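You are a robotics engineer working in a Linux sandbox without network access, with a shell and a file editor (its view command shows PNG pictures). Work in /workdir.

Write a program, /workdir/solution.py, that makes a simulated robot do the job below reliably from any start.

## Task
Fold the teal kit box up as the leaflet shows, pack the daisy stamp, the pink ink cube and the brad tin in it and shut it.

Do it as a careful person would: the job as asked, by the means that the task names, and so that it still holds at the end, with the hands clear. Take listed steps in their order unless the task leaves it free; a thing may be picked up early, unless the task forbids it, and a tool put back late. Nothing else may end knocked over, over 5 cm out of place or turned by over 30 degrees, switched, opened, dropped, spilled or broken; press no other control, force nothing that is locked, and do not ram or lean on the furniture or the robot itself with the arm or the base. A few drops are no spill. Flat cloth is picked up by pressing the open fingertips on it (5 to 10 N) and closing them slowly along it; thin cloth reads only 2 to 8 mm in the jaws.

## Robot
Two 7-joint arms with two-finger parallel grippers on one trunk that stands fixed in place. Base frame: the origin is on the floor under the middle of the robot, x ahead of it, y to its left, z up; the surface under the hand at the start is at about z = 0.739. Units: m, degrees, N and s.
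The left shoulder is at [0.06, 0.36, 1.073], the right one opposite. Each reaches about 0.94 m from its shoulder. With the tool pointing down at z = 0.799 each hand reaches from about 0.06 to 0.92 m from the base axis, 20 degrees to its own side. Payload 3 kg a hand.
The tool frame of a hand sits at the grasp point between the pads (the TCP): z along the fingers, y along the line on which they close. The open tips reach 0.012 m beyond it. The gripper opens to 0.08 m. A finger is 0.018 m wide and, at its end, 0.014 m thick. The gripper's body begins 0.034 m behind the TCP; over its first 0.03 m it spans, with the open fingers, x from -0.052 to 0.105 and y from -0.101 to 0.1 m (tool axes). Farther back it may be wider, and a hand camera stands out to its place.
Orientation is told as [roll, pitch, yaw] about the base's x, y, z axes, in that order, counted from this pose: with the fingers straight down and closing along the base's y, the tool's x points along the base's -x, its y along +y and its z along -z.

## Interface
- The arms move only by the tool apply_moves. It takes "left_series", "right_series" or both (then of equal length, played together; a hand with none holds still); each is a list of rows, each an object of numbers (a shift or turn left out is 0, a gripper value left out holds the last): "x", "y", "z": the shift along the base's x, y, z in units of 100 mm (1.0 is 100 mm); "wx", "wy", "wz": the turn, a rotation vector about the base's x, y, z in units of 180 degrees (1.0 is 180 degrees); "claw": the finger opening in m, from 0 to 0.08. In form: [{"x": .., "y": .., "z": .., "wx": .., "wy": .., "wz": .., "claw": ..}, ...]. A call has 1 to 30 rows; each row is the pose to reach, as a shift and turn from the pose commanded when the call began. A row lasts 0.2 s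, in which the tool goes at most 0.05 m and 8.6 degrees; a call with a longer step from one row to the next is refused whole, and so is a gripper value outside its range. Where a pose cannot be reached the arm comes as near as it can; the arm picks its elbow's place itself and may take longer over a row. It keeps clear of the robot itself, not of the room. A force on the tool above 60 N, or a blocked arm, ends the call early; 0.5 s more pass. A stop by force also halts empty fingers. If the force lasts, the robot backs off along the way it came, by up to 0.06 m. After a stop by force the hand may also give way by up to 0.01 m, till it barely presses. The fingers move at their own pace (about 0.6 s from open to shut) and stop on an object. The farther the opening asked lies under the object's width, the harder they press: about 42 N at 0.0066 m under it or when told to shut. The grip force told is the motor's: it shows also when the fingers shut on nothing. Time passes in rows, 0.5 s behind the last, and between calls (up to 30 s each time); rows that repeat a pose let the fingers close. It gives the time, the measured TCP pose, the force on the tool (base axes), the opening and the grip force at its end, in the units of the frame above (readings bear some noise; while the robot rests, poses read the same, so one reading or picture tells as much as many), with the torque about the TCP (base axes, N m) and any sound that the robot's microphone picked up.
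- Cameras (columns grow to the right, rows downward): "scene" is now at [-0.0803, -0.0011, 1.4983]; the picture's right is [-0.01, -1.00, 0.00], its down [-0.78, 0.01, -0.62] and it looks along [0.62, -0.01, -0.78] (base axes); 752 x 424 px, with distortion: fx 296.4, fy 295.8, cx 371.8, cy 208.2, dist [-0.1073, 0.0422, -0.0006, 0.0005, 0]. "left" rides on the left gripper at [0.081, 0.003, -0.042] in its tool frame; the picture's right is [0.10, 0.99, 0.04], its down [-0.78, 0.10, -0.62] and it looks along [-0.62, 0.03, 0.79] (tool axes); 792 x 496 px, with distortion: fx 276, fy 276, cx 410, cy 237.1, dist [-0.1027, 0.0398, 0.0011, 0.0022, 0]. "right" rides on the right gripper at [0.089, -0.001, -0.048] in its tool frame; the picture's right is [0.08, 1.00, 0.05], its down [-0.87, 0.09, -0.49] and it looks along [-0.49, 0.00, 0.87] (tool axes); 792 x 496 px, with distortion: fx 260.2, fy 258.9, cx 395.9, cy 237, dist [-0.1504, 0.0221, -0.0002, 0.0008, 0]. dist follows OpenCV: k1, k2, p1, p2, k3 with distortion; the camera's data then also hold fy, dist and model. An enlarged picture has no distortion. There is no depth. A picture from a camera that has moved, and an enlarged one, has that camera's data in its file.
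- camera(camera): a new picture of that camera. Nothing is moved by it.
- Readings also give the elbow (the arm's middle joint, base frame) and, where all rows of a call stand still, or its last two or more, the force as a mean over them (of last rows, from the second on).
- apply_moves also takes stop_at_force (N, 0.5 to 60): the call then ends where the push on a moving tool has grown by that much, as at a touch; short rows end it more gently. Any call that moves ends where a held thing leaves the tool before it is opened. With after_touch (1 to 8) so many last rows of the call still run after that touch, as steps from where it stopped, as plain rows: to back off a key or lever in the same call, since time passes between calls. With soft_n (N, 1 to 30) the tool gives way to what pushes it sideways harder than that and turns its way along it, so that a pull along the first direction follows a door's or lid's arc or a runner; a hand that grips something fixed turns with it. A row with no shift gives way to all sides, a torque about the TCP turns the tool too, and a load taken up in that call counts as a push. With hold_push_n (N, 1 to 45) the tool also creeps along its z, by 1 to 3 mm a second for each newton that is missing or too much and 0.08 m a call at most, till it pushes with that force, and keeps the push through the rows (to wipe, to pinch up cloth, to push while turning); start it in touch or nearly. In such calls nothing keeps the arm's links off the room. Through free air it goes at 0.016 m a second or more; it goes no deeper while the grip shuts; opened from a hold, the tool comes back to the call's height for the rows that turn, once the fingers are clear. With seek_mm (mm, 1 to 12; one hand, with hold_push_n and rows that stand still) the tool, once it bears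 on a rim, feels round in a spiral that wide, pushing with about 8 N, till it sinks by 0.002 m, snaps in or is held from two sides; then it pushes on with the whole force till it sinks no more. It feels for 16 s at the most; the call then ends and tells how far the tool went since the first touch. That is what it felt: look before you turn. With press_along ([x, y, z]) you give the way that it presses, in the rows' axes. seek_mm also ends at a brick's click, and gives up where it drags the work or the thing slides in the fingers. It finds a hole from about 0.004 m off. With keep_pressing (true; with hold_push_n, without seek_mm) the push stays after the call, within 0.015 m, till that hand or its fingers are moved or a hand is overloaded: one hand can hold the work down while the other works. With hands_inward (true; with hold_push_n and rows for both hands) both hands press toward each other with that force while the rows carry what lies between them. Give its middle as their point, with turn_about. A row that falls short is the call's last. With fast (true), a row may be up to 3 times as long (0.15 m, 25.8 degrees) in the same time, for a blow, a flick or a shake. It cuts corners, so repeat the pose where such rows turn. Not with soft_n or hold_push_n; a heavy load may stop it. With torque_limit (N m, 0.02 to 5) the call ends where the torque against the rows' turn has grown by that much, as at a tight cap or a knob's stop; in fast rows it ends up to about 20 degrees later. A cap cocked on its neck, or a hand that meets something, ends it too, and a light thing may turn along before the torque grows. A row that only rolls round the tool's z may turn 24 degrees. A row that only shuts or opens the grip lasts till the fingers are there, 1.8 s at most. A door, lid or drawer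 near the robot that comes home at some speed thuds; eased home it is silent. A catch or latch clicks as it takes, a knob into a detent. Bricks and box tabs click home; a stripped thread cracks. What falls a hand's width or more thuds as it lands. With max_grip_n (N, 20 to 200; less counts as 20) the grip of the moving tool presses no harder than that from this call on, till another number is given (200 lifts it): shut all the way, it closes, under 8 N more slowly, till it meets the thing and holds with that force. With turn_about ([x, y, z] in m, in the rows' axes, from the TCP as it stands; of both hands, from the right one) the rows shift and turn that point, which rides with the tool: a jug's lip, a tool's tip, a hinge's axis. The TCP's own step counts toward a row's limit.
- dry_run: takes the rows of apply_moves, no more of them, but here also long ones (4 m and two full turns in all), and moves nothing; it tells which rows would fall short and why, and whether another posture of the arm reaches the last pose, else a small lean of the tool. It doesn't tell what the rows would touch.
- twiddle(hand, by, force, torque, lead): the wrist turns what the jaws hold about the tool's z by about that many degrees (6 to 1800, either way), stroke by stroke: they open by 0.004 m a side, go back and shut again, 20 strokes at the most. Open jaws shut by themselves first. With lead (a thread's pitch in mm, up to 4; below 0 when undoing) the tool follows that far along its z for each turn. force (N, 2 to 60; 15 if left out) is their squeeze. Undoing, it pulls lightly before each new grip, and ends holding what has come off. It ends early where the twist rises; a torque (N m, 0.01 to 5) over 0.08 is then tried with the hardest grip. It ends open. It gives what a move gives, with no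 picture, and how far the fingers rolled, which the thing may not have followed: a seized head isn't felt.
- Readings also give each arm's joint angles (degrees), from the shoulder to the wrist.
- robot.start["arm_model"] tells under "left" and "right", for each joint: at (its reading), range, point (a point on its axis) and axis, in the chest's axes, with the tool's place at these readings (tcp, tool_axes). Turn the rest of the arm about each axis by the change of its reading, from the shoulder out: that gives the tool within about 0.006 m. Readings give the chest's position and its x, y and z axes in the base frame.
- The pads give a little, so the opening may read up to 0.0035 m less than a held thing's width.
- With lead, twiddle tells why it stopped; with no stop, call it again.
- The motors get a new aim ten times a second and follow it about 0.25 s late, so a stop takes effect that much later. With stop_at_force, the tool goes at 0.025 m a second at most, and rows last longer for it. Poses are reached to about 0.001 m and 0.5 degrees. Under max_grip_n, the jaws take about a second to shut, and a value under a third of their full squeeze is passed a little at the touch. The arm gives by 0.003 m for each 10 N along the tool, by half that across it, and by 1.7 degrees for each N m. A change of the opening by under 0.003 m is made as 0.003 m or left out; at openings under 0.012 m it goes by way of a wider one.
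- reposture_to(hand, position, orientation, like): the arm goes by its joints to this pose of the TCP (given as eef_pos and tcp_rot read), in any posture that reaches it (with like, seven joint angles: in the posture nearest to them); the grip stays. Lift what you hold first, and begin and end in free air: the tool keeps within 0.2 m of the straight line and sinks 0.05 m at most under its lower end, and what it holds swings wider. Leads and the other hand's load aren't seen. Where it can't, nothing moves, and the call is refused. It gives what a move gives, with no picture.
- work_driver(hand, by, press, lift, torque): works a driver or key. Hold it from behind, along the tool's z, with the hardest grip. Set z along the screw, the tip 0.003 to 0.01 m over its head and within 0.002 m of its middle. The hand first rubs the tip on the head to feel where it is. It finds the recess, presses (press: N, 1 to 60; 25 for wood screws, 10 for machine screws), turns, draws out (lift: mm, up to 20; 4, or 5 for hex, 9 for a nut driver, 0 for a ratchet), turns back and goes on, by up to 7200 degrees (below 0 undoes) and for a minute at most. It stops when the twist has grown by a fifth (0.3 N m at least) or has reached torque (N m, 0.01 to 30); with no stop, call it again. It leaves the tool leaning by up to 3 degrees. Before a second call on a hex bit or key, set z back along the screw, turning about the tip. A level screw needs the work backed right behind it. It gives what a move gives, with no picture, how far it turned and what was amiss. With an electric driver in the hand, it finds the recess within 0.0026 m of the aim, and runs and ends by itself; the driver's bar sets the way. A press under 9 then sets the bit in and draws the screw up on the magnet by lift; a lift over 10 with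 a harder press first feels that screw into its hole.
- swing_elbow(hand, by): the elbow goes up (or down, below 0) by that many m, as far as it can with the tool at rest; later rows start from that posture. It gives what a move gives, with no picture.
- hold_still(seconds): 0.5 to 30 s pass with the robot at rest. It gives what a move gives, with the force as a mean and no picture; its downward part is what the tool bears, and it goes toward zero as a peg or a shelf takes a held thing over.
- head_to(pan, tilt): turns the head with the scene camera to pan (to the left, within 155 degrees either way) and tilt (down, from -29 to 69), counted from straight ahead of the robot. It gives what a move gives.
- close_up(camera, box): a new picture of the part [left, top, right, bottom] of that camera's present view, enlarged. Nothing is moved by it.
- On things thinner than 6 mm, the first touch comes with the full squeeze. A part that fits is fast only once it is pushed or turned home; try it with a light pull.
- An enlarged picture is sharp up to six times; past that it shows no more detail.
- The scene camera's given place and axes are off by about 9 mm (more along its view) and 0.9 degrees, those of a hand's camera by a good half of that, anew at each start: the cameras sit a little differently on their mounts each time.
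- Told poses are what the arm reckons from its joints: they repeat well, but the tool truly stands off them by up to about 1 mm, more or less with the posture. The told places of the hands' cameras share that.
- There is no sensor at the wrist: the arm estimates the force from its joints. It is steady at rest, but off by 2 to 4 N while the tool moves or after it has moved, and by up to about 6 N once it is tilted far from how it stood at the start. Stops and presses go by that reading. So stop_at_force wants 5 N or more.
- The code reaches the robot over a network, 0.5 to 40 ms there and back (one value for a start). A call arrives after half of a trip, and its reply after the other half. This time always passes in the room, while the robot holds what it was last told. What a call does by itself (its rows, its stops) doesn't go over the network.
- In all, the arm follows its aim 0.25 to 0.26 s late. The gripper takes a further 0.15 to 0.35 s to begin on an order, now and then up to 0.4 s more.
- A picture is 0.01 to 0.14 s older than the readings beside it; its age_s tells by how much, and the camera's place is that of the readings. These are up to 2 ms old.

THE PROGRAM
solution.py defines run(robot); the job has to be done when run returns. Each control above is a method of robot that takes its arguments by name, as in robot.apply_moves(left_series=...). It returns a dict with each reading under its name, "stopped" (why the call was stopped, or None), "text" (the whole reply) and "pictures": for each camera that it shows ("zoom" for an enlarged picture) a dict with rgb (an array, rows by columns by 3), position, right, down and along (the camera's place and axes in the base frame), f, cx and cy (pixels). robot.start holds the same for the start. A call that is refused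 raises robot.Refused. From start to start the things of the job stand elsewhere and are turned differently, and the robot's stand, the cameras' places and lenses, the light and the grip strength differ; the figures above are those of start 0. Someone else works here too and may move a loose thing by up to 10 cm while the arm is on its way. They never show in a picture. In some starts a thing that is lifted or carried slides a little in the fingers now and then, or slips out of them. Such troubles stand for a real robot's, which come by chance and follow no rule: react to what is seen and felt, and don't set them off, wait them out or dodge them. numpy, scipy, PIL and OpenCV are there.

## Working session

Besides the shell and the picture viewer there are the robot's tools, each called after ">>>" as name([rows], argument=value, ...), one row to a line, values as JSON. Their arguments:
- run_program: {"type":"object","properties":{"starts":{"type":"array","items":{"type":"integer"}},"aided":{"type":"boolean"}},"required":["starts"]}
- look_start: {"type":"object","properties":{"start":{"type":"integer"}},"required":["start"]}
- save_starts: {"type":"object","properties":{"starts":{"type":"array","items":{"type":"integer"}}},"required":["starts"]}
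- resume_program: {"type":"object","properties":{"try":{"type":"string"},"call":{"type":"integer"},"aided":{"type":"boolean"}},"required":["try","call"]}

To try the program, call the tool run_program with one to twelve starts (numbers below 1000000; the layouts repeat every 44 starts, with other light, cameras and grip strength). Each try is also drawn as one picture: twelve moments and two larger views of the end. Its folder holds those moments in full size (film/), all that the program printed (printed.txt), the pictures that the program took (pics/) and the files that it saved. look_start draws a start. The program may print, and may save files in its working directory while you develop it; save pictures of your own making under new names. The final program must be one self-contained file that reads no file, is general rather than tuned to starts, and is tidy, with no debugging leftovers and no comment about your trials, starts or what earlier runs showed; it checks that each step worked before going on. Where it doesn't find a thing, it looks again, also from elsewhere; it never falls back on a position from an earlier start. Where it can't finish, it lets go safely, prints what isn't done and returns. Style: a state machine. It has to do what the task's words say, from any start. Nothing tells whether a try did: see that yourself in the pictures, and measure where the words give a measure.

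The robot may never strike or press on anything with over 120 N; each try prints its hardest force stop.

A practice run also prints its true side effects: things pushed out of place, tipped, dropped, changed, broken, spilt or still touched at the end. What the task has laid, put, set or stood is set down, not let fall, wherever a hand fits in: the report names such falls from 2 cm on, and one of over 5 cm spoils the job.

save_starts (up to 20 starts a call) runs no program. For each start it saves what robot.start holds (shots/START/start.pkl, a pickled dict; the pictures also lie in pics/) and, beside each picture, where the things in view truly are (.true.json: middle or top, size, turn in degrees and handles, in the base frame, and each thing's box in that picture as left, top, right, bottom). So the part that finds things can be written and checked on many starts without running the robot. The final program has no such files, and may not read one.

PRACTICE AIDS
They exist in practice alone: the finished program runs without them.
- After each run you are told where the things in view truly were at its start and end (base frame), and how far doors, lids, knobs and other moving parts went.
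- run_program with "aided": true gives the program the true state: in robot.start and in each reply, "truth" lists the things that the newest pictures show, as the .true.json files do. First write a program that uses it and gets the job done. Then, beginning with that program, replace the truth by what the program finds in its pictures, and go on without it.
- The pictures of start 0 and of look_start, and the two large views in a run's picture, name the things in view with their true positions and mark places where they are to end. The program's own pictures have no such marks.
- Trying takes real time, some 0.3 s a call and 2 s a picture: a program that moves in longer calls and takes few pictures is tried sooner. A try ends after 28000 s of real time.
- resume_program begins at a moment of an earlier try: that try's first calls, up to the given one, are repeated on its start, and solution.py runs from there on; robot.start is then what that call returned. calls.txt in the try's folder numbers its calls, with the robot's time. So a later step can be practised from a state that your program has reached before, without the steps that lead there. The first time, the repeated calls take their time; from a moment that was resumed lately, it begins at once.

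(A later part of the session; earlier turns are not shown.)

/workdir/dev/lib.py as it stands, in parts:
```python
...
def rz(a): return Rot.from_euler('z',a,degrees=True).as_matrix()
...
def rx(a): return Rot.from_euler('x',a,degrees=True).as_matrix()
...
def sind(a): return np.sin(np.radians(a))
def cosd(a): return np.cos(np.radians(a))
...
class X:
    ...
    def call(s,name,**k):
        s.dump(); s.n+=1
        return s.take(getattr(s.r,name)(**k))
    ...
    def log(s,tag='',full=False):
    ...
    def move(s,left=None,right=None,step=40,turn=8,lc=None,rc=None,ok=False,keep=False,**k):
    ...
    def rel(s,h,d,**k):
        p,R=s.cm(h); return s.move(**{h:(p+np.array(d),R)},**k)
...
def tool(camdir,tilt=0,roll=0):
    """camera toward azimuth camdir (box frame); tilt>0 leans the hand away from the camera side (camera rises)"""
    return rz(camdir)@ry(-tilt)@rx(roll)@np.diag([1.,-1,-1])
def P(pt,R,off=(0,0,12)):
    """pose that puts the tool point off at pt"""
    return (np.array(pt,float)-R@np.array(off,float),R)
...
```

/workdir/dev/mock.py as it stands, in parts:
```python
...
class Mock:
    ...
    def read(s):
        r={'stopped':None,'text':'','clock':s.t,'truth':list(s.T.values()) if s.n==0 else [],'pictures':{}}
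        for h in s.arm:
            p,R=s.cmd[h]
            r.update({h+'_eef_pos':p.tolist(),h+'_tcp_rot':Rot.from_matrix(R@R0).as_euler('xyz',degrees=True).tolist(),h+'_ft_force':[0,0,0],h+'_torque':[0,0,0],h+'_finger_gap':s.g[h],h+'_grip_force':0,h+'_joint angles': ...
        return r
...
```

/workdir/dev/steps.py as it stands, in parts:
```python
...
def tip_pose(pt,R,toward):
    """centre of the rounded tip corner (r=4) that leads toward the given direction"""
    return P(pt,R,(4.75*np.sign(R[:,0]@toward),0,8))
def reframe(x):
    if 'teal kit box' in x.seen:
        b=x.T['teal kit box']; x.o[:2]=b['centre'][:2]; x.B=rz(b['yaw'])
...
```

```bash
cd /workdir && cat dev/lib.py && cat mk.sh lg.sh
```

```text
import numpy as np, json, time
from scipy.spatial.transform import Rotation as Rot
R0=np.diag([-1.,1,-1])
def rz(a): return Rot.from_euler('z',a,degrees=True).as_matrix()
def ry(a): return Rot.from_euler('y',a,degrees=True).as_matrix()
def rx(a): return Rot.from_euler('x',a,degrees=True).as_matrix()
def rpy(o): return Rot.from_euler('xyz',o,degrees=True).as_matrix()@R0
def torpy(R): return Rot.from_matrix(R@R0).as_euler('xyz',degrees=True)
def rv(R): return Rot.from_matrix(R).as_rotvec()
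def sind(a): return np.sin(np.radians(a))
def cosd(a): return np.cos(np.radians(a))
SH={'right side':'RS','left side':'LS','right front ear':'RFE','left front ear':'LFE','right back ear':'RBE','left back ear':'LBE','front wall':'FW','wall top':'WT','inner wall':'IW','back wall':'BW','lid':'LID','right lid wing':'RW','left lid wing':'LW','lid flap':'FL'}
class Stop(Exception): pass
class X:
    """poses are (p in mm in the box frame with z from the table, R in the box frame)"""
    def __init__(s,robot,frame=None):
        s.r=robot; s.last=robot.start; s.T={}; s.cmd={}; s.n=0; s.take(robot.start); s.sync('left'); s.sync('right')
        s.limit=20; s.A={}; s.bx=''; s.moved=[]
        s.scene=robot.start.get('pictures',{}).get('scene')
        if STATE:
            s.o=np.array(STATE['o']); s.B=np.array(STATE['B']); s.n=STATE['n']
            if 'cmd' in STATE: s.cmd={h:(np.array(p),np.array(R)) for h,(p,R) in STATE['cmd'].items()}
        elif frame: s.o=np.array(frame[0]); s.B=rz(frame[1])
        else: s.setframe()
    def setframe(s):
        b=s.T['teal kit box']; s.o=np.array(b['centre'])-[0,0,.0015]; s.B=rz(b['yaw'])
    def take(s,r):
        if 'clock' in r: s.last=r
        s.seen=set()
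        for t in r.get('truth') or []: s.T[t['name']]=t; s.seen.add(t['name'])
        return r
    def call(s,name,**k):
        s.dump(); s.n+=1
        return s.take(getattr(s.r,name)(**k))
    def dump(s): open('state.jsonl','a').write(json.dumps(dict(n=s.n,o=s.o.tolist(),B=s.B.tolist(),cmd={h:(p.tolist(),R.tolist()) for h,(p,R) in s.cmd.items()},q={h:s.last[h+'_joint angles'] for h in s.cmd}))+'\n')
    def sync(s,h): s.cmd[h]=(np.array(s.last[h+'_eef_pos']),rpy(s.last[h+'_tcp_rot']))
    def W(s,pose): return (s.o+s.B@np.asarray(pose[0],float)/1000, s.B@pose[1])
    def at(s,h): return s.B.T@(np.array(s.last[h+'_eef_pos'])-s.o)*1000
    def cm(s,h): return (s.B.T@(s.cmd[h][0]-s.o)*1000, s.B.T@s.cmd[h][1])
    def F(s,h): return s.B.T@np.array(s.last.get(h+'_mean force',s.last[h+'_ft_force']))
    def log(s,tag='',full=False):
        a=' '.join(f"{v}={s.T['teal kit box '+k]['now']:.0f}" for k,v in SH.items() if 'teal kit box '+k in s.seen and abs(s.T['teal kit box '+k]['now'])>1.6)
        s.dump(); b=s.T.get('teal kit box',{'centre':s.o}); d=s.B.T@(np.array(b['centre'])-s.o)*1000
        f=lambda v:'('+','.join(f'{x:.1f}' for x in v)+')'
        snd=[l for l in s.last['text'].split('\n') if any(w in l for w in ('sound','hear','short','click','thud'))]
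        bx=f"box({d[0]:.0f},{d[1]:.0f},{d[2]:.0f}) y{b['yaw']:.0f} t{b['tilt']}" if 'teal kit box' in s.seen else ''
        g=lambda v:'('+','.join(f'{x:.0f}' for x in v)+')'
        hs=' '.join(f"{h[0].upper()}{f(s.at(h))} F{g(s.F(h))}" for h in (s.cmd if full else s.moved))
        if bx==s.bx: bx=''
        else: s.bx=bx
        A=dict(w.split('=') for w in a.split()); A.update({v:'0' for k,v in SH.items() if 'teal kit box '+k in s.seen and v not in A})
        if not full: a=' '.join(f'{k}={v}' for k,v in A.items() if s.A.get(k,'0')!=v)
        s.A.update(A)
        line=f"#{s.n} {tag} {hs} | {a} {bx} {(s.last['stopped'] or '')[:90]} {snd or ''}"
        open('log.txt','a').write(line+'\n')
        if np.linalg.norm(d)>s.limit and tag!='STOP': raise Stop()
    def say(s,*a): open('log.txt','a').write(' '.join(str(x) for x in a)+'\n')
    def move(s,left=None,right=None,step=40,turn=8,lc=None,rc=None,ok=False,keep=False,**k):
        old={h:s.cm(h) for h in s.cmd}
        way={h:([w] if isinstance(w,tuple) else w) for h,w in (('left',left),('right',right)) if w is not None}
        claw={'left':lc,'right':rc}
        for h in claw:
            if h in way and not keep: s.sync(h)
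            if claw[h] is not None and h not in way: way[h]=[s.cm(h)]
        s.moved=list(way)
        N=max(len(w) for w in way.values())
        way={h:[s.cmd[h]]+[s.W(p) for p in w+[w[-1]]*(N-len(w))] for h,w in way.items()}
        rows={h:[] for h in way}
        for i in range(N):
            n=1
            for w in way.values():
                n=max(n,int(np.ceil(np.linalg.norm(w[i+1][0]-w[i][0])*1000/step-1e-6)),int(np.ceil(np.degrees(np.linalg.norm(rv(w[i+1][1]@w[i][1].T)))/turn-1e-6)))
            for h,w in way.items():
                v=rv(w[i+1][1]@w[i][1].T)
                for j in range(1,n+1): rows[h].append((w[i][0]+(w[i+1][0]-w[i][0])*j/n,Rot.from_rotvec(v*j/n).as_matrix()@w[i][1]))
        M=len(next(iter(rows.values())))
        a=0
        while a<M:
            kw={}
            for h in rows:
                p0,Q=s.cmd[h]; L=[]
                for p,R in rows[h][a:a+30]:
                    d=(p-p0)*10; w=rv(R@Q.T)/np.pi
                    row=dict(zip(('x','y','z','wx','wy','wz'),map(float,[*d,*w])))
                    if claw[h] is not None: row['claw']=claw[h]/1000
                    L.append(row)
                kw[h+'_series']=L
            r=s.call('apply_moves',**kw,**k)
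            if 'short by' in r['text'] and not r['stopped']: r['stopped']='short'
            if r['stopped']:
                for h in rows: s.sync(h)
                if 'left the tool' in r['stopped']:
                    a+=int(r['stopped'].split('row ')[1].split()[0]); a=min(a,M-1); s.say('left the tool')
                    return s.move(**{h:[(s.B.T@(p-s.o)*1000,s.B.T@R) for p,R in rows[h][a:]] for h in rows},step=step,turn=turn,ok=ok,**k)
                if not ok: s.log('STOP',True); raise Stop()
                return r
            for h in rows: s.cmd[h]=rows[h][a:a+30][-1]
            a+=30
        return r
    def rel(s,h,d,**k):
        p,R=s.cm(h); return s.move(**{h:(p+np.array(d),R)},**k)
    def repo(s,h,pose,like=None):
        p,R=s.W(pose); k={'like':list(map(float,like))} if like is not None else {}
        r=s.call('reposture_to',hand=h,position=p.tolist(),orientation=torpy(R).tolist(),**k); s.cmd[h]=(p,R); return r
    def zoom(s,c=(0,0,25),half=60):
        if s.scene is None: s.scene=s.call('camera',camera='scene')['pictures']['scene']
        P=s.W((c,np.eye(3)))[0]; cam=s.scene; d=P-cam['position']; z=d@cam['along']
        u=cam['cx']+cam['f']*(d@cam['right'])/z; v=cam['cy']+cam['f']*(d@cam['down'])/z
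        return s.call('close_up',camera='scene',box=[int(u-half),int(v-half*.56),int(u+half),int(v+half*.56)])
def tool(camdir,tilt=0,roll=0):
    """camera toward azimuth camdir (box frame); tilt>0 leans the hand away from the camera side (camera rises)"""
    return rz(camdir)@ry(-tilt)@rx(roll)@np.diag([1.,-1,-1])
def P(pt,R,off=(0,0,12)):
    """pose that puts the tool point off at pt"""
    return (np.array(pt,float)-R@np.array(off,float),R)
def run(robot):
    x=X(robot)
    try: main(x)
    except Stop: x.call('camera',camera='left'); x.call('camera',camera='right')
#!/bin/bash
cd /workdir; (python3 - <<F
import json,glob
st=None
if "$2":
    for l in open(glob.glob('runs/$2_*')[0]+'/state.jsonl'):
        d=json.loads(l)
        if d['n']==int("$3"): st=d
    assert st
print('STATE=',st)
F
cat dev/lib.py $1) > solution.py; python3 -m py_compile solution.py && python3 -c "
import ast,builtins,sys
src=open('solution.py').read(); t=ast.parse(src)
d={n.id for n in ast.walk(t) if isinstance(n,ast.Name) and not isinstance(n.ctx,ast.Load)}|{n.name for n in ast.walk(t) if isinstance(n,(ast.FunctionDef,ast.ClassDef,ast.ExceptHandler))}|{n.arg for n in ast.walk(t) if isinstance(n,ast.arg)}|{(a.asname or a.name) for n in ast.walk(t) if isinstance(n,(ast.Import,ast.ImportFrom)) for a in n.names}|set(dir(builtins))
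u={n.id for n in ast.walk(t) if isinstance(n,ast.Name)}-d
if u: print('UNDEFINED',u)
"
#!/bin/bash
cd /workdir; for d in $(ls -d runs/* | tail -${1:-1}); do echo $d; cat $d/log.txt; done; date
```

```bash
cd /workdir && cat dev/steps.py && echo ------- && cat dev/m.py && echo ------ && cat dev/box.py
```

```text
HN={1:'right',-1:'left'}
CL={'left':'lc','right':'rc'}
def back_pose(pt,out,tilt,cam):
    """closed fingers; the back of one faces against azimuth out; the hand leans toward out"""
    R=rz(out)@ry(tilt)@rz(-out)@tool(cam)
    k=-1 if (R@[0,1,0])@[cosd(out),sind(out),0]>0 else 1
    return P(pt,R,(0,k*14,12))
def tip_pose(pt,R,toward):
    """centre of the rounded tip corner (r=4) that leads toward the given direction"""
    return P(pt,R,(4.75*np.sign(R[:,0]@toward),0,8))
def reframe(x):
    if 'teal kit box' in x.seen:
        b=x.T['teal kit box']; x.o[:2]=b['centre'][:2]; x.B=rz(b['yaw'])
def lift_side(x,sg):
    h,o=HN[sg],HN[-sg]; out=90-90*sg
    RH=tool(out+180,-10); hx=-sg*32
    def lp(d,z,t=0): return back_pose((sg*d,0,z),out,t,-90)
    x.move(**{h:lp(143,75),o:P((-sg*100,0,75),RH),CL[h]:0,CL[o]:60}); x.move(**{o:P((hx,0,75),RH)})
    x.move(**{h:lp(143,5),o:P((hx,0,8),RH)},step=30)
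    x.move(**{h:lp(143,.3),o:P((hx,0,-6),RH)},step=4)
    def ap(a,r): return lp(86.5+r*cosd(a)+1.2*sind(a),r*sind(a)-1.2*cosd(a)+1.5,np.interp(a,[0,25,70],[0,4,22]))
    x.move(**{h:[lp(137,.3),lp(133,.3),lp(130,.3)]+[ap(a,np.interp(a,[0,40,60],[42.5,41,38])) for a in [*range(0,60,5),*range(60,101,8)]]}); x.log('lifted')
    RP=tool(out,-12)
    def on(a,r=38): return tip_pose((sg*(86.5+r*cosd(a)+5.5*sind(a)),0,1.5+r*sind(a)-5.5*cosd(a)),RP,(-sg,0,0))
    x.move(**{h:[ap(a,38) for a in (85,70,55)]+[lp(140,35,15),tip_pose((sg*142,0,28),RP,(-sg,0,0))]}); x.log('let go')
    x.move(**{h:[tip_pose((sg*122,0,26),RP,(-sg,0,0))]+[on(a) for a in range(54,127,8)]}); x.log('up',True)
    x.move(**{h:[on(a) for a in range(128,141,2)]},stop_at_force=8,ok=True); x.log('over')
    x.call('hold_still',seconds=8); x.log('held')
    x.move(**{h:[on(a) for a in range(125,60,-12)]+[tip_pose((sg*125,0,75),RP,(-sg,0,0))]})
    x.move(**{o:P((hx,0,75),RH)}); x.log('side',True)
def hold(x,h,pt,R,claw,force=22,z=3):
    x.move(**{h:P((pt[0],pt[1],z+3),R),CL[h]:claw},step=30)
    x.call('apply_moves',**{h+'_series':[{}]*3},hold_push_n=force,keep_pressing=True,press_along=[0,0,-1]); x.moved=[h]; x.log('hold'); reframe(x)
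def ear(x,h,sx,sy,cam,lean=7):
    H=np.array([sx*86.5,sy*68.2,1.5])
    def ep(a,up=0):
        Q=ry(sx*np.interp(a,[0,70,140],[7,5,-4]))@rz(sx*sy*a); return (H+Q@[0,sy*30,38+up],Q@tool(cam))
    x.move(**{h:ep(0,45),CL[h]:36})
    x.move(**{h:ep(0)},step=20)
    x.move(**{CL[h]:6})
    x.move(**{h:[ep(a) for a in np.linspace(0,90,13)[1:]]})
    x.move(**{h:[ep(a) for a in np.linspace(90,143,9)[1:]]}); x.log('ear143')
    x.call('hold_still',seconds=6)
    x.move(**{h:[ep(a) for a in np.linspace(143,84,9)[1:]]})
    x.move(**{CL[h]:30})
    x.move(**{h:ep(84,50)}); x.log('ear done',True)
def ears(x,sx,sys,hp,RH=None):
    h,o=HN[sx],HN[-sx]; RH=tool(90+90*sx,-15) if RH is None else RH; g=60
    x.move(**{h:P((sx*130,sys[0]*60,85),tool(90-90*sx)),o:P((*hp,85),RH),CL[o]:g})
    hold(x,o,hp,RH,g)
    for sy in sys:
        ear(x,h,sx,sy,90-90*sx-sx*sy*90)
        x.move(**{h:P((sx*130,sy*60,85),tool(90-90*sx))}); reframe(x)
    x.move(**{o:P((*hp,85),RH)})
    x.log('ears',True); reframe(x)
def chain(f,t,r,off=1.5):
    d=lambda a:np.array([0,-cosd(a),sind(a)])
    return np.array([0,-71.6,1.5])+49.1*d(f)+6.7*d(f+t/2)+r*d(f+t)+off*d(f+t-90)
G=34; X0=-47
def fp(pt,t=0,l=0,X0=X0):
    R=rx(t)@tool(180,-l); return P(np.add(pt,(X0,0,0)),R,(5*(l>0),(G/2+14)*np.sign(R[1,1]),12))
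def front(x):
    RH=tool(0,-15)
    f0=lambda y,z:fp((0,y,z))
    x.move(left=f0(-186,85),right=P((20,195,85),RH),lc=G,rc=80)
    hold(x,'right',(20,195),RH,80,28)
    x.move(left=f0(-186,5),step=30); x.move(left=f0(-186,.3),step=4)
    def arc(f,r): return fp(chain(f,min(20,2*f),r,1.2),f/8)
    x.move(left=[f0(y,.3) for y in (-180,-176,-172.5)]+[arc(f,42) for f in np.linspace(0,30,13)]+[arc(30,42)]*5); x.log('f30')
    x.move(left=[arc(22,45),arc(15,50),arc(12,56),f0(-188,25),f0(-188,8)]); x.log('let go')
    x.move(left=[f0(-176,8)]+[fp(chain(f,min(25,2*f),np.interp(f,[0,40],[42,36])),3) for f in range(4,41,4)]); x.log('f40')
    x.move(left=[fp(chain(f,25+(f-40)/2,36),3) for f in range(45,91,5)],keep=True); x.log('f90')
    x.move(left=[fp(chain(90,t,37),(t-50)/3,(t-50)/3) for t in range(55,96,5)],keep=True); x.log('flat')
    if x.F('left')[2]<4: raise Stop()
def pull(x):
    RH=tool(90,-12)
    x.rel('right',(0,0,80)); x.move(right=P((0,110,85),RH)); reframe(x); x.log('free',True)
    x.move(right=P((0,72,70),RH),rc=80); hold(x,'right',(0,72),RH,80,15,z=54)
    for g in (74,68):
        x.call('apply_moves',right_series=[{'claw':g/1000}]*6,hold_push_n=18,keep_pressing=True,press_along=[0,0,-1]); x.log(f'pull{g}',True)
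    x.call('camera',camera='right')
def roll(x):
    R=rx(15)@tool(180,-15); off=(5,-G/2*np.sign(R[1,1]),12)
    for z in (36,31,26,20,14):
        x.move(left=P((X0,-74,z),R,off),step=2,keep=True); x.log(f'z{z}')
        if x.F('left')[2]>25: raise Stop()
    x.move(right=[P((0,80,90),tool(90,-12)),P((120,150,120),tool(45))]); x.log('away',True)
    x.move(left=P((X0,-74+G/2,18),tool(180)),step=3,turn=4); x.log('upright')
    x.call('camera',camera='left')
    for g in (26,20,15):
        x.move(left=P((X0,-73.5+g/2,18),tool(180)),lc=g,step=1); x.log(f'g{g}'); x.say(x.last['left_finger_gap'],x.last['left_grip_force'])
    x.move(left=P((X0,-68.3,18),tool(180)),lc=8,step=1); x.log('shut'); x.say(x.last['left_finger_gap'],x.last['left_grip_force'])
    x.rel('left',(0,0,-5),step=2,stop_at_force=20,ok=True); x.log('press')
    x.call('camera',camera='left')
    x.move(lc=30); x.log('open',True)
def crease(x,h,c,out,L,cam,top,back=False):
    """c: point on the hinge, out: azimuth of the flat panel, L: its width; lifts it to 100 degrees in two goes"""
    u=np.array([cosd(out),sind(out),0]); c=np.array([c[0],c[1],0.]); Z=np.array([0,0,1.])
    def lp(d,z,t=0): return back_pose(c+d*u+z*Z,out,t,cam)
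    def ap(a,r): return lp(r*cosd(a)+1.2*sind(a),r*sind(a)-1.2*cosd(a)+1.5,np.interp(a,[0,25,70],[0,3,15]))
    x.move(**{h:[lp(L+7,75),lp(L+7,5)],CL[h]:0},step=30)
    x.move(**{h:lp(L+7,.3)},step=4)
    x.move(**{h:[lp(L+1,.3),lp(L-3,.3)]+[ap(a,L-8.5) for a in range(0,61,5)]+[ap(60,L-8.5)]*5}); x.log('lifted')
    def tp(d,z,l=12): return lp(d,z,l*.8) if back else tip_pose(c+d*u+z*Z,tool(out,-l),-u)
    k=1.5 if back else 5.5
    def on(a,r=L-11): return tp(r*cosd(a)+k*sind(a),1.5+r*sind(a)-k*cosd(a),np.interp(a,[120,150],[12,22]))
    x.move(**{h:[ap(48,L-6),ap(36,L-2),ap(28,L+4),lp(L+10,16),tp(L+10,16),tp(L+10,k+2.5)]}); x.log('let go')
    x.move(**{h:[tp(L+3,k+2.5),tp(L-3,k+2.5)]+[on(a) for a in np.linspace(30,top,18)]}); x.log('over')
    x.call('hold_still',seconds=8)
    x.move(**{h:[on(a) for a in np.linspace(top,top*.45,10)]+[tp(40,75)]}); x.log('rel',True)
def drag(x,h,o,yaw,force=12):
    """the pressing hand carries the box frame to base xy o and yaw"""
    pose=x.cm(h); y0=np.degrees(np.arctan2(x.B[1,0],x.B[0,0])); lim=x.limit; x.limit=999
    x.o[:2]=o; x.B=rz(yaw)
    x.move(**{h:pose},step=14,turn=5,hold_push_n=force,press_along=[0,0,-1]); x.log('drag'); x.limit=lim; reframe(x)
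def rockpose(a,up=0):
    H=np.array([0,71.6,1.5]); Q=rx(-a); p,R=P((0,-68.3,22),tool(0))
    return (H+Q@(p-H-up*R[:,2])+[0,0,min(a/5,1.5)],Q@R)
def rock(x):
    x.move(right=rockpose(0,60),rc=40)
    x.move(right=rockpose(0),step=15); x.move(rc=0); x.log('pinch',True)
    x.move(right=[rockpose(a) for a in np.linspace(0,45,10)]); x.log('45')
    x.move(right=[rockpose(a) for a in np.linspace(45,90,10)]); x.log('90')
    x.call('hold_still',seconds=8); x.log('held',True); x.call('camera',camera='scene')
def shutpose(e,x0=25,d=119):
    b=np.interp(e,[45,90,135,160],[37,65,86,90]); u=np.array([0,cosd(e),sind(e)]); n=np.array([0,sind(e),-cosd(e)])
    l=np.interp(e,[60,130],[5,22]); R=tool(90,-l); f=max(e,90-l); uf=np.array([0,cosd(f),sind(f)]); nf=np.array([0,sind(f),-cosd(f)])
    return tip_pose(np.array([x0,71.6+48.9*cosd(b),1.5+48.9*sind(b)])+133*u-(133-d)*uf+5.5*nf,R,(0,-1,0))
def earslide(x,h,sx,sy):
    R=tool(-90); f=lambda y,z=24:P((sx*74,sy*y,z),R)
    x.move(**{h:f(100,75),CL[h]:30}); x.move(**{h:f(100)},step=20)
    x.move(**{h:f(33)},step=7); x.log('slid'); x.call('hold_still',seconds=7)
    x.move(**{h:[f(90),f(90,75)]},step=12); x.log('ear')
def flatten(x,h,pt,R,claw):
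    s=pt[1]-71.6; arc=[P((pt[0],71.6+s*cosd(a),8+s*sind(a)),R) for a in range(40,-1,-5)]; top=(arc[0][0]+[0,0,45],R)
    x.limit=99; x.move(**{h:top,CL[h]:claw}); x.move(**{h:arc},step=12); hold(x,h,pt,R,claw,28)
    t=x.T.get('teal kit box lid')
    if t and 'teal kit box lid' in x.seen: x.o[:2]=np.array(t['centre'][:2])-x.B[:2,1]*.187
    x.log('flat',True)
    return arc[::-1]+[top]
-------
def main(x):
    reframe(x)
    x.move(right=[P((60,60,220),rx(-20)@tool(0)),P((200,195,160),tool(-45))],left=P((-100,150,160),tool(190)))
    up=flatten(x,'left',(-40,190),tool(190,-12),40)
    crease(x,'right',(81.8,195),0,40.4,-90,150)
    x.move(right=P((80,310,85),tool(0)))
    crease(x,'right',(40,253.5),90,39.8,0,104,True)
    x.move(right=P((200,250,160),tool(0)))
    x.move(left=up,step=12); x.log('up',True); reframe(x)
    x.move(left=P((-200,195,160),tool(225)))
    up=flatten(x,'right',(40,195),tool(0,-12),50)
    crease(x,'left',(-81.8,190),180,40.4,-90,152)
    x.move(left=P((-200,100,160),tool(180)))
    x.move(right=up,step=12); x.log('up',True); reframe(x)
------
def _mirror(half): return half+[(-a,b) for a,b in half[::-1]]
def _panels():
    """name: (parent, point on the hinge, axis about which it folds up, outline), all as the blank lies flat"""
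    T={'base':(None,None,None,_mirror([(86.5,-71.6),(86.5,71.6)])),
       'FW':('base',(0,-71.6),(-1,0),_mirror([(86.4,-120.7),(86.4,-71.6)])),
       'WT':('FW',(0,-120.7),(-1,0),_mirror([(84.4,-127.4),(84.4,-120.7)])),
       'IW':('WT',(0,-127.4),(-1,0),_mirror([(81.8,-175),(84.2,-127.4)])),
       'BW':('base',(0,71.6),(1,0),_mirror([(86.4,71.6),(86.4,120.5)])),
       'LID':('BW',(0,120.5),(1,0),_mirror([(82,120.5),(82,253.5)])),
       'FL':('LID',(0,253.5),(1,0),_mirror([(76.8,253.5),(64.5,293.3)]))}
    for s,n in ((1,'R'),(-1,'L')):
        T[n+'S']=('base',(s*86.5,0),(0,-s),[(s*a,b) for a,b in [(86.5,-68.2),(135.5,-68.2),(135.5,68.2),(86.5,68.2)]][::s])
        T[n+'W']=('LID',(s*81.8,0),(0,-s),[(s*a,b) for a,b in [(81.8,127),(95.5,132.2),(106,142.7),(122.2,171),(122.2,229.8),(81.8,247)]][::s])
        for t,m in ((1,'B'),(-1,'F')):
            T[n+m+'E']=(n+'S',(0,t*68.2),(t,0),[(s*a,t*b) for a,b in [(89.8,68.2),(133.2,68.2),(133.2,105),(122.4,124.6),(89.8,124.6)]][::s*t])
    return T
PANELS=_panels()
def fold(A):
    G={}
    for n,(par,c,ax,_) in PANELS.items():
        if par is None: G[n]=(np.eye(3),np.array([0,0,1.5])); continue
        R,t=G[par]; Q=Rot.from_rotvec(np.radians(A.get(n,0))*np.array([*ax,0.])).as_matrix(); c=np.array([*c,0.])
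        G[n]=(R@Q,t+R@(c-Q@c))
    return G
```

```bash
cd /workdir && ls runs/038_start17 runs/038_start17/film runs/038_start17/pics | head -80 && cat runs/038_start17/log.txt && cat dev/mock.py
```

```text
runs/038_start17:
calls.txt
film
film.png
log.txt
printed.txt
solution.py
state.jsonl

runs/038_start17/film:
00_269s.png
01_283s.png
02_299s.png
03_299s.png
04_320s.png
05_337s.png
06_360s.png
07_387s.png
08_407s.png
09_407s.png
10_429s.png
11_437s.png
#158 hold L(-43.0,189.5,16.2) F(-1,-7,19) | RS=89 LS=89 RBE=88 LBE=88 FW=89 WT=86 BW=32 box(1,12,39) y-111 t32  
#158 flat L(-42.4,188.2,16.2) F(-1,-7,19) R(199.5,192.8,173.0) F(1,-1,1) | RS=89 LS=89 RBE=88 LBE=88 FW=89 WT=86 BW=32 box(1,11,39) y-111 t32  
#161 lifted R(119.7,196.0,41.7) F(15,-2,10) | RW=52 box(-1,12,39) y-111 t32  
#162 let go R(133.6,193.5,14.0) F(4,-4,10) | RW=25   
#163 over R(68.2,195.8,23.5) F(3,-0,4) | RW=153 box(-1,13,39) y-111 t32  
#165 rel L(-44.8,191.1,16.5) F(-5,-8,28) R(127.1,194.9,80.4) F(-2,0,-2) | RS=89 LS=89 RBE=88 LBE=88 FW=89 WT=86 BW=32 RW=91   
#169 lifted R(40.8,289.1,38.6) F(1,6,5) | FL=59 box(-4,11,39) y-112 t32  
#170 let go R(39.9,316.6,14.8) F(2,-2,6) | FL=29   
#171 over R(38.8,265.9,36.8) F(-1,5,-1) | FL=99   
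#173 rel L(-43.3,190.1,16.4) F(-3,-11,29) R(40.2,307.9,84.1) F(0,-1,0) | RS=89 LS=89 RBE=88 LBE=88 FW=89 WT=86 BW=32 RW=91 FL=59   
#175 up L(-41.0,159.9,125.1) F(3,-3,0) R(200.2,250.7,171.0) F(1,0,1) | RS=89 LS=89 RBE=88 LBE=88 FW=89 WT=86 BW=32 RW=91 FL=59 box(-2,10,39) y-112 t32  
#180 hold R(42.6,195.2,16.7) F(4,-6,20) |  box(0,0,39) y-112 t32  
#180 flat L(-199.0,204.3,172.6) F(1,-1,0) R(43.8,205.8,16.7) F(4,-6,20) | RS=89 LS=89 RBE=88 LBE=88 WT=86 BW=32 RW=91 FL=59 box(1,11,39) y-112 t32  
#183 lifted L(-117.9,191.6,38.8) F(-7,-4,6) | LW=58   
#184 let go L(-135.5,188.9,13.7) F(1,2,6) | LW=28   
#185 over L(-68.0,190.1,25.3) F(-3,-1,5) | LW=152   
#187 rel L(-125.9,190.3,80.6) F(1,-1,2) R(43.6,206.1,16.7) F(5,-8,27) | RS=89 LS=89 RBE=88 LBE=88 WT=86 BW=32 RW=91 LW=90 FL=59   
#189 up L(-199.8,101.0,171.1) F(2,-2,1) R(43.1,165.0,130.6) F(1,1,-2) | RS=89 LS=89 RBE=88 LBE=88 FW=89 WT=86 BW=32 RW=91 LW=90 FL=59 box(-0,4,38) y-112 t31  
"""offline stand-in: follows rows by IK, reports clearances and joint margins"""
import sys,pickle,json,glob,os,runpy,numpy as np
from scipy.spatial.transform import Rotation as Rot
R0=np.diag([-1.,1,-1])
def rod(a,t):
    K=np.array([[0,-a[2],a[1]],[a[2],0,-a[0]],[-a[1],a[0],0]]); return np.eye(3)+np.sin(t)*K+(1-np.cos(t))*K@K
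class Arm:
    def __init__(s,m,chest):
        s.at=np.radians(m['at']); s.rng=np.radians(m['range']); s.pt=np.array(m['point'])+chest; s.ax=np.array(m['axis']); s.ax/=np.linalg.norm(s.ax,axis=1)[:,None]
        s.tcp=np.array(m['tcp'])+chest; s.R=Rot.from_matrix(np.array(m['tool_axes']).T).as_matrix()
    def fk(s,q):
        R=np.eye(3);t=np.zeros(3);P=[];A=[]
        for i in range(7):
            P.append(R@s.pt[i]+t);A.append(R@s.ax[i]); Q=rod(s.ax[i],q[i]-s.at[i]); t=t+R@(s.pt[i]-Q@s.pt[i]); R=R@Q
        return R@s.tcp+t,R@s.R,np.array(P),np.array(A)
    def ik(s,q,p,R,n=12):
        q=q.copy(); mid=s.rng.mean(1); half=(s.rng[:,1]-s.rng[:,0])/2
        for i in range(n):
            p1,R1,P,A=s.fk(q); e=np.r_[p-p1,.3*Rot.from_matrix(R@R1.T).as_rotvec()]
            J=np.r_[np.cross(A,p1-P).T,.3*A.T]; Ji=J.T@np.linalg.inv(J@J.T+1e-4*np.eye(6))
            u=(q-mid)/half; g=-.3*u**7; g[2]-=.02*q[2]
            d=Ji@e+((np.eye(7)-Ji@J)@g if i<n-4 else 0); q=np.clip(q+d*min(1,.4/np.abs(d).max()),s.rng[:,0],s.rng[:,1])
        return q,np.linalg.norm(e)*1000
def boxes(g):
    g=g*500
    return {'body':((0,0,-64),(19,101,30)),'cam':((92,0,-54),(15,14,17)),'blk':((-41,0,-56),(11,21,19)),'brk':((55,0,-78),(27,5,14)),
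      'f1':((0,g+7,3),(8.75,7,9)),'f2':((0,-g-7,3),(8.75,7,9)),'g1':((0,g+13,-24),(10.5,13,10)),'g2':((0,-g-13,-24),(10.5,13,10))}
def bpts(c,h):
    ax=[np.linspace(-v,v,int(v/5)+2) for v in h]; G=np.stack(np.meshgrid(*ax),-1).reshape(-1,3)
    return G[(np.abs(np.abs(G)-h)<1e-6).sum(1)>=2]+c
def shape(arm,q,g):
    p,R,P,A=arm.fk(q); p=p*1000;P=P*1000; S=[]
    for n,(c,h) in boxes(g).items(): S.append((n,bpts(np.array(c),np.array(h))@R.T+p,0))
    seg=lambda a,b:np.linspace(a,b,10)
    S+=[('l7',seg(p-R[:,2]*125,p-R[:,2]*250),47),('l6',seg(P[5],p-R[:,2]*207),52),('fore',seg(P[5],P[5]-(P[5]-P[3])@A[4]*A[4]),58),('up',seg(P[1],P[3]),70)]
    a5=A[5]*arm.side
    S.append(('l5',seg(P[5]+a5*80,P[5]+a5*70-.4*((P[5]-P[3])@A[4])*A[4]),45))
    return S,p,R,g
def clear(a,b):
    best=(1e9,'')
    for (S,_,_,_),(T,p,R,g),fl in ((a,b,0),(b,a,1)):
        for n,pts,r in S:
            L=(pts-p)@R
            for m,(c,h) in boxes(g).items():
                d=np.abs(L-c)-h; d=(np.linalg.norm(np.maximum(d,0),axis=1)+np.minimum(d.max(1),0)).min()-r
                best=min(best,(d,f'{m}/{n}' if fl else f'{n}/{m}'))
            if r and not fl:
                for m,qs,r2 in T:
                    if r2: best=min(best,(np.linalg.norm(pts[:,None]-qs,axis=2).min()-r-r2,f'{n}/{m}'))
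    return best
exec(open('/workdir/dev/box.py').read())
def cardpts(A):
    G=fold(A); out={}
    for n,(_,_,_,o) in PANELS.items():
        o=np.array(o,float); p=np.concatenate([np.linspace(a,b,int(np.linalg.norm(a-b)/3)+2) for a,b in zip(o,np.roll(o,-1,0))])
        c=o.mean(0); p=np.concatenate([c+(p[::k]-c)*f for f,k in ((1,1),(.8,2),(.6,3),(.4,4),(.2,8))])
        out[n]=np.c_[p,0*p[:,0]]@G[n][0].T+G[n][1]
    return out
def cardclear(A,p,R,g,fingers=False):
    best=(1e9,'')
    for n,pts in cardpts(A).items():
        L=(pts-p)@R
        for m,(c,h) in {**boxes(g),'l7':((0,0,-170),(43,43,75))}.items():
            if m[0] in 'fg' and not fingers: continue
            d=np.abs(L-c)-h; d=(np.linalg.norm(np.maximum(d,0),axis=1)+np.minimum(d.max(1),0)).min()-1.5
            best=min(best,(round(d,1),f'{m}/{n}'))
    return best
class Mock:
    class Refused(Exception): pass
    def __init__(s,st,state=None,verbose=True):
        d=pickle.load(open(f'/workdir/shots/{st}/start.pkl','rb')); s.d=d; s.T={}; s.verbose=verbose; s.rep=[]
        for c in ('scene','left','right'):
            for t in json.load(open(f'/workdir/shots/{st}/pics/000_{c}.true.json'))['things']: s.T[t['name']]=t
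        s.arm={h:Arm(d['arm_model'][h],np.array(d['chest position'])) for h in ('left','right')}
        s.arm['left'].side=-1; s.arm['right'].side=1
        s.q={h:s.arm[h].at.copy() for h in s.arm}; s.g={h:.08 for h in s.arm}; s.n=0; s.t=0
        s.cmd={h:s.arm[h].fk(s.q[h])[:2] for h in s.arm}
        if state:
            s.n=state['n']; s.q={h:np.radians(v) for h,v in state['q'].items()}; s.cmd={h:(np.array(p),np.array(R)) for h,(p,R) in state['cmd'].items()}
        s.z=s.T['teal kit box']['centre'][2]*1000-1.5
        s.start={**d,**s.read(),'pictures':d['pictures']}
    def read(s):
        r={'stopped':None,'text':'','clock':s.t,'truth':list(s.T.values()) if s.n==0 else [],'pictures':{}}
        for h in s.arm:
            p,R=s.cmd[h]
            r.update({h+'_eef_pos':p.tolist(),h+'_tcp_rot':Rot.from_matrix(R@R0).as_euler('xyz',degrees=True).tolist(),h+'_ft_force':[0,0,0],h+'_torque':[0,0,0],h+'_finger_gap':s.g[h],h+'_grip_force':0,h+'_joint angles':np.degrees(s.q[h]).tolist()})
        return r
    def play(s,rows):
        s.n+=1; best=(1e9,''); low=(1e9,''); mar=(1e9,''); err=0
        for row in rows:
            for h,(p,R,g) in row.items():
                s.q[h],e=s.arm[h].ik(s.q[h],p,R); err=max(err,e); s.cmd[h]=(p,R); s.g[h]=s.g[h] if g is None else g
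                m=np.degrees(np.minimum(s.q[h]-s.arm[h].rng[:,0],s.arm[h].rng[:,1]-s.q[h])); mar=min(mar,(m.min(),f'{h[0]}J{m.argmin()+1}'))
            sh={h:shape(s.arm[h],s.q[h],s.g[h]) for h in s.arm}
            best=min(best,clear(sh['left'],sh['right']))
            for h in sh:
                for n,pts,r in sh[h][0]:
                    if n not in('f1','f2'): low=min(low,(pts[:,2].min()-r-s.z,h[0]+n))
        s.t+=.2*len(rows)+.5
        s.rep.append((s.n,best,low,mar,err))
        if s.verbose and (best[0]<20 or low[0]<10 or mar[0]<8 or err>1): print(f'#{s.n} clear {best[0]:.0f} {best[1]} low {low[0]:.0f} {low[1]} joint {mar[0]:.0f} {mar[1]} err {err:.0f}',[f'{f.name}:{f.lineno}' for f in __import__('traceback').extract_stack() if 'solution' in f.filename][1:-2])
        return s.read()
    def apply_moves(s,left_series=None,right_series=None,**k):
        ser={h:v for h,v in (('left',left_series),('right',right_series)) if v}; c0=dict(s.cmd)
        return s.play([{h:(c0[h][0]+np.array([v[i].get(a,0) for a in 'xyz'])/10,Rot.from_rotvec(np.pi*np.array([v[i].get('w'+a,0) for a in 'xyz'])).as_matrix()@c0[h][1],v[i].get('claw')) for h,v in ser.items()} for i in range(len(next(iter(ser.values()))))])
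    def hold_still(s,seconds): s.n+=1; s.t+=seconds; return s.read()
    def camera(s,camera): s.n+=1; return {'pictures':{camera:s.d['pictures'][camera]},'stopped':None,'text':''}
    def close_up(s,camera,box): s.n+=1; return {'pictures':{'zoom':s.d['pictures'][camera]},'stopped':None,'text':''}
if __name__=='__main__':
    os.makedirs('/tmp/mock',exist_ok=True); os.chdir('/tmp/mock')
    for f in glob.glob('*'): os.remove(f)
    g=runpy.run_path('/workdir/solution.py'); m=Mock(int(sys.argv[1]),g.get('STATE')); g['run'](m); print('calls',m.n,'time',round(m.t))ls: cannot access 'runs/038_start17/pics': No such file or directory
```

View /workdir/start0/pics/000_scene.png

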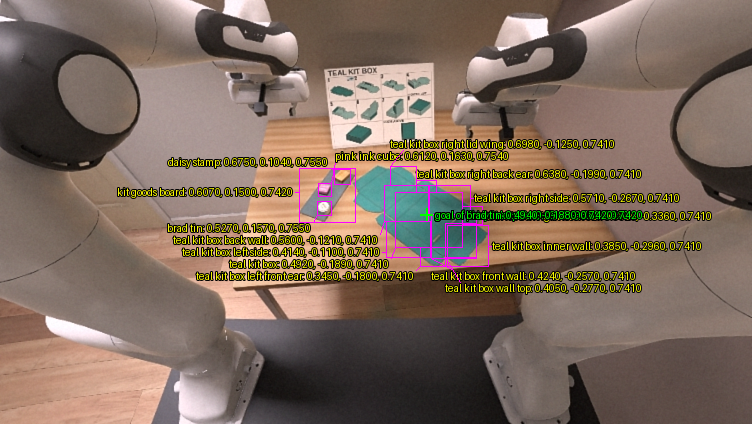

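View /workdir/runs/038_start17/film.png

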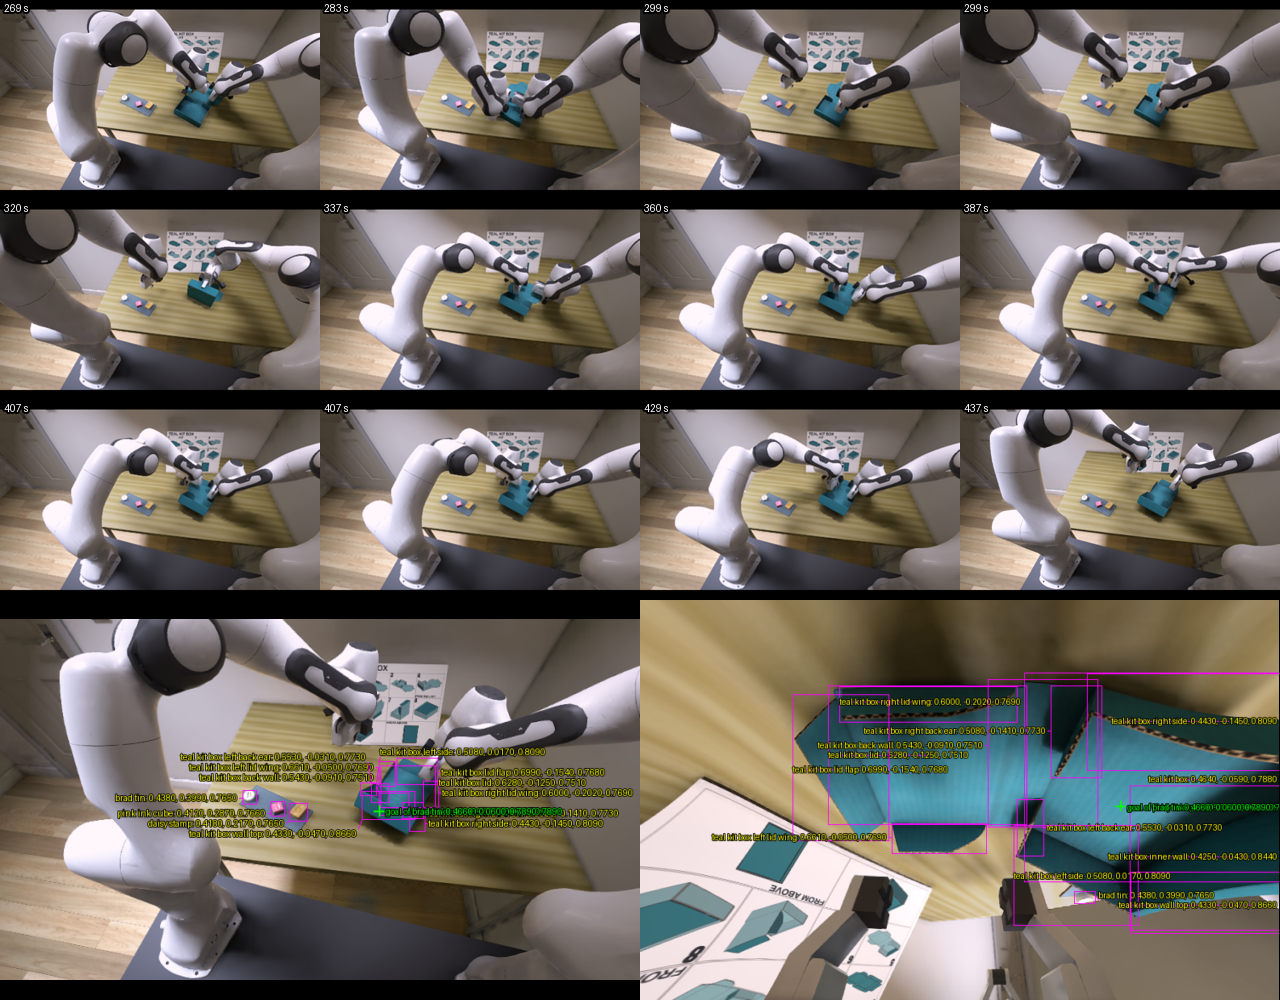

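```bash
cd /workdir && for r in 033 034 035; do cat runs/${r}_start17/log.txt; done; ls pics
```

```text
#180 pre L(-29.3,-72.3,88.6) F(3,-1,-0) R(25.6,260.2,203.2) F(0,0,-2) | RS=89 LS=89 LFE=90 RBE=84 LBE=84 FW=89 WT=84 IW=96 LID=9 RW=96 FL=96 box(0,0,1) y-118 t0  
#182 hold L(-31.0,-71.1,66.7) F(-2,-2,15) R(25.2,260.3,203.2) F(-0,1,0) | RS=89 LS=89 LFE=90 RBE=84 LBE=84 FW=90 WT=84 IW=96 LID=9 RW=96 FL=96   
#183 behind R(25.1,246.4,109.3) F(-1,0,-1) | LW=89   
#184 e70 R(25.2,157.5,158.3) F(-1,2,2) | LBE=86 FW=89 LID=18   
#185 e100 R(25.0,79.5,170.9) F(0,1,1) | FW=90 BW=78 LID=20   
#186 e120 R(25.0,33.6,161.7) F(-1,1,0) | RBE=90 BW=90 LID=26 box(0,0,2) y-118 t1  
#187 e130 R(24.5,12.5,149.9) F(-2,1,3) | LID=38 box(0,0,3) y-118 t1  
#188 e140 R(25.5,-6.0,136.6) F(0,3,-0) | LID=49 box(0,0,4) y-118 t2  
#192 e150 R(25.1,-19.6,120.4) F(-1,3,-1) | LID=59 box(0,0,3) y-118 t2  
#193 e160 R(24.9,-25.1,113.2) F(9,14,32) | FW=89 IW=95 LID=63 FL=95 box(0,0,3) y-119 t2  
#193 off L(-29.9,-110.1,78.7) F(2,-0,-2) R(25.4,-19.6,120.9) F(-0,0,-1) | RS=89 RFE=90 LFE=90 RBE=90 FW=89 WT=84 IW=95 LID=58 RW=96 LW=89 FL=96 box(1,-4,1) y-119 t0  
#194 e156 R(24.3,-27.1,109.2) F(-2,-0,1) | LID=65 box(-0,-6,1) y-119 t0  
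#195 e160 R(24.7,-31.4,102.1) F(1,-0,2) | LID=68 box(1,-8,1) y-119 t0  
#196 e163 R(25.2,-32.6,96.5) F(-1,0,5) | LID=72 box(2,-7,1) y-119 t0  
#197 e166 R(24.9,-33.0,95.9) F(1,3,20) | FL=95 box(1,-8,1) y-119 t0  
#196 guide L(-30.4,-70.8,68.8) F(2,-3,-1) R(24.4,-23.0,102.2) F(0,0,1) | RS=89 LS=89 RBE=90 FW=89 WT=84 BW=90 LID=68 RW=96 LW=89 FL=108 box(0,0,1) y-119 t0  
#197 down R(24.6,-23.2,98.1) F(0,2,1) | LID=71 FL=106 box(0,1,1) y-120 t0  
#198 down R(25.0,-24.9,94.2) F(-1,1,3) | LID=73 FL=107   
#199 down R(24.4,-25.0,89.9) F(-1,1,3) | LID=76 FL=106 box(1,3,1) y-120 t0  
#200 down R(24.5,-24.8,86.3) F(-0,1,4) | LID=78 FL=104 box(0,4,1) y-121 t0  
#201 down R(24.3,-25.4,82.7) F(-0,3,4) | LID=80 box(-0,4,1) y-121 t0  
#202 off L(-30.0,-118.8,78.3) F(2,-1,0) R(24.4,-26.4,81.7) F(-1,1,2) | RS=89 LS=89 RBE=90 FW=89 WT=84 BW=90 LID=81 RW=96 LW=89 FL=96 box(0,4,1) y-121 t0  
#203 down R(24.3,-26.5,70.2) F(0,0,0) | LID=88 box(1,5,1) y-121 t0  
#204 press6 L(-29.7,-118.6,78.4) F(2,-1,0) R(24.4,-26.1,62.1) F(-1,-0,2) | RS=90 LS=90 RBE=90 FW=89 WT=84 BW=90 LID=92 RW=96 LW=89 FL=96   
#205 press L(-29.6,-118.8,78.5) F(2,-1,0) R(24.3,-26.2,61.2) F(3,-1,14) | RS=90 LS=90 RBE=90 FW=89 WT=84 BW=90 LID=93 RW=96 LW=89 FL=96   
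#206 up L(-29.7,-118.6,78.4) F(2,-1,0) R(24.9,-27.0,125.2) F(1,-1,-2) | RS=90 LS=90 RBE=89 FW=89 WT=84 BW=83 LID=63 RW=96 LW=89 FL=96 box(1,-20,1) y-122 t0  
#209 later L(-29.7,-118.6,78.3) F(2,-1,0) R(24.8,-27.1,125.1) F(1,-1,-2) | RS=90 LS=90 RBE=89 FW=89 WT=84 IW=95 BW=83 LID=64 RW=96 LW=89 FL=96   
```

```bash
cd /workdir && cat >> dev/steps.py <<'F'
def rockp(a,lag=0,up=0):
    H=np.array([0,71.6,1.5]); Q=rx(-a); R=rx(-a+lag)@tool(0)
    return (H+Q@(np.array([0,-68.3,30])-H)-up*R[:,2],R)
def dirv(a): return np.array([0,cosd(a),sind(a)])
def lidpush(e,x0=0):
    b=np.interp(e,[30,45,90,125],[30,40,70,90]); r=np.interp(e,[90,128,152,180],[122,85,70,73])
    c=np.array([x0,71.6,1.5])+48.9*dirv(b)+r*dirv(e)+1.5*dirv(e-90)
    l=np.interp(e,[128,152],[42,38]) if e<=152 else None
    if e>=152: l=np.degrees(np.arccos(min((73.6-c[1])/80,.96)))
    R=rx(-l)@tool(0); s=-np.sign(R[1,1])
    k=np.interp(180-e-l,[-6,6],[40,54]) if e<152 else 40
    return P(c,R,(0,s*k,12))
def flappush(e,f,r=28,x0=-10):
    c=np.array([x0,71.6,50.4])+133*dirv(e)+r*dirv(e+f)+5.5*dirv(e+f-90)
    return tip_pose(c,tool(270,-38),(0,1,0))
F
cat > dev/m.py <<'F'
def main(x):
    x.limit=99
    b=x.T['teal kit box']; x.B=rz(b['yaw']); x.o[:2]=np.array(b['centre'][:2])-x.B[:2,1]*.0716*(1-cosd(31))
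    x.move(right=[P((60,120,230),tool(0)),rockp(31,0,70)],rc=40); x.move(right=rockp(31),step=15); x.move(rc=0); x.log('grip',True)
    x.move(right=[rockp(a) for a in np.linspace(31,1,10)]); x.log('flat'); x.move(rc=40); x.move(right=rockp(0,0,70)); x.log('off',True); reframe(x)
    RH=tool(270,-38)
    x.move(right=[P((100,0,230),tool(0)),P((60,290,230),tool(0))],rc=80)
    x.move(left=tip_pose((-10,-69,95),RH,(0,0,-1)),lc=40)
    x.move(left=tip_pose((-10,-69,59),RH,(0,0,-1)))
    x.call('apply_moves',left_series=[{}]*3,hold_push_n=18,keep_pressing=True,press_along=[0,0,-1]); x.log('hold',True)
    p,R=lidpush(30); x.move(right=[(p+[0,45,40],R),(p+[0,45,-5],R),(p+[0,3,-5],R)]); x.log('behind')
    for a,b in ((30,60),(60,90),(90,110),(110,128)): x.move(right=[lidpush(e) for e in np.linspace(a,b,7)]); x.log(f'e{b}')
    x.move(left=[tip_pose((-10,-80,70),RH,(0,0,-1)),tip_pose((-10,-120,90),RH,(0,0,-1))]); x.log('holder off')
    x.move(right=[lidpush(e) for e in np.linspace(128,152,7)]); x.log('e152')
    x.move(left=[flappush(152,f) for f in np.linspace(35,110,9)]); x.log('flap',True); x.call('camera',camera='scene'); x.call('camera',camera='right')
    x.move(left=[flappush(e,110-(e-152)/3) for e in (155,158,161)],right=[lidpush(e) for e in (155,158,161)]); x.log('e161')
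    x.move(right=[lidpush(e) for e in (163,166,169)]); x.log('e169',True)
    x.rel('left',(0,-40,10)); x.log('guide off')
    x.move(right=[lidpush(e) for e in np.linspace(170,186,7)],stop_at_force=25,ok=True); x.log('shut',True)
    x.call('hold_still',seconds=10); x.log('held',True)
    x.rel('right',(0,15,80)); x.log('free',True)
    for i in range(3): x.call('hold_still',seconds=10); x.call('camera',camera='right'); x.log('later',True)
F
./mk.sh "dev/steps.py dev/m.py" 038 189 && python3 dev/mock.py 17
```

```text
Traceback (most recent call last):
  File "/workdir/dev/mock.py", line 112, in <module>
    g=runpy.run_path('/workdir/solution.py'); m=Mock(int(sys.argv[1]),g.get('STATE')); g['run'](m); print('calls',m.n,'time',round(m.t))
                                                                                       ~~~~~~~~^^^
  File "/workdir/solution.py", line 119, in run
    try: main(x)
         ~~~~^^^
  File "/workdir/solution.py", line 278, in main
    b=x.T['teal kit box']; x.B=rz(b['yaw']); x.o[:2]=np.array(b['centre'][:2])-x.B[:2,1]*.0716*(1-cosd(31))
      ~~~^^^^^^^^^^^^^^^^
KeyError: 'teal kit box'
```

```bash
cd /workdir && python3 - <<'F'
s=open('dev/mock.py').read()
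s=s.replace("        s.start={**d,**s.read(),'pictures':d['pictures']}","        s.start={**d,**s.read(),'pictures':d['pictures']}\n        if state: s.start['truth']=[dict(name='teal kit box',centre=state['o'],tilt=0,yaw=np.degrees(np.arctan2(state['B'][1][0],state['B'][0][0])))]")
open('dev/mock.py','w').write(s)
F
python3 dev/mock.py 17
```

```text
#198 clear 249 fore/up low 32 lcam joint 5 lJ6 err 0 ['main:284']
#199 clear 249 fore/up low 32 lcam joint 5 lJ6 err 0 []
#200 clear 207 body/up low 11 rbody joint 21 rJ4 err 34 ['main:286']
#205 clear 86 blk/f1 low 43 lcam joint 6 lJ6 err 0 ['main:288']
#210 clear 31 blk/body low 33 lcam joint 6 lJ6 err 0 ['main:291']
#211 clear 17 blk/body low 33 lcam joint 54 rJ4 err 0 ['main:292']
#212 clear 37 blk/body low 38 lcam joint 5 lJ6 err 0 ['main:293', 'rel:102']
calls 221 time 78
```

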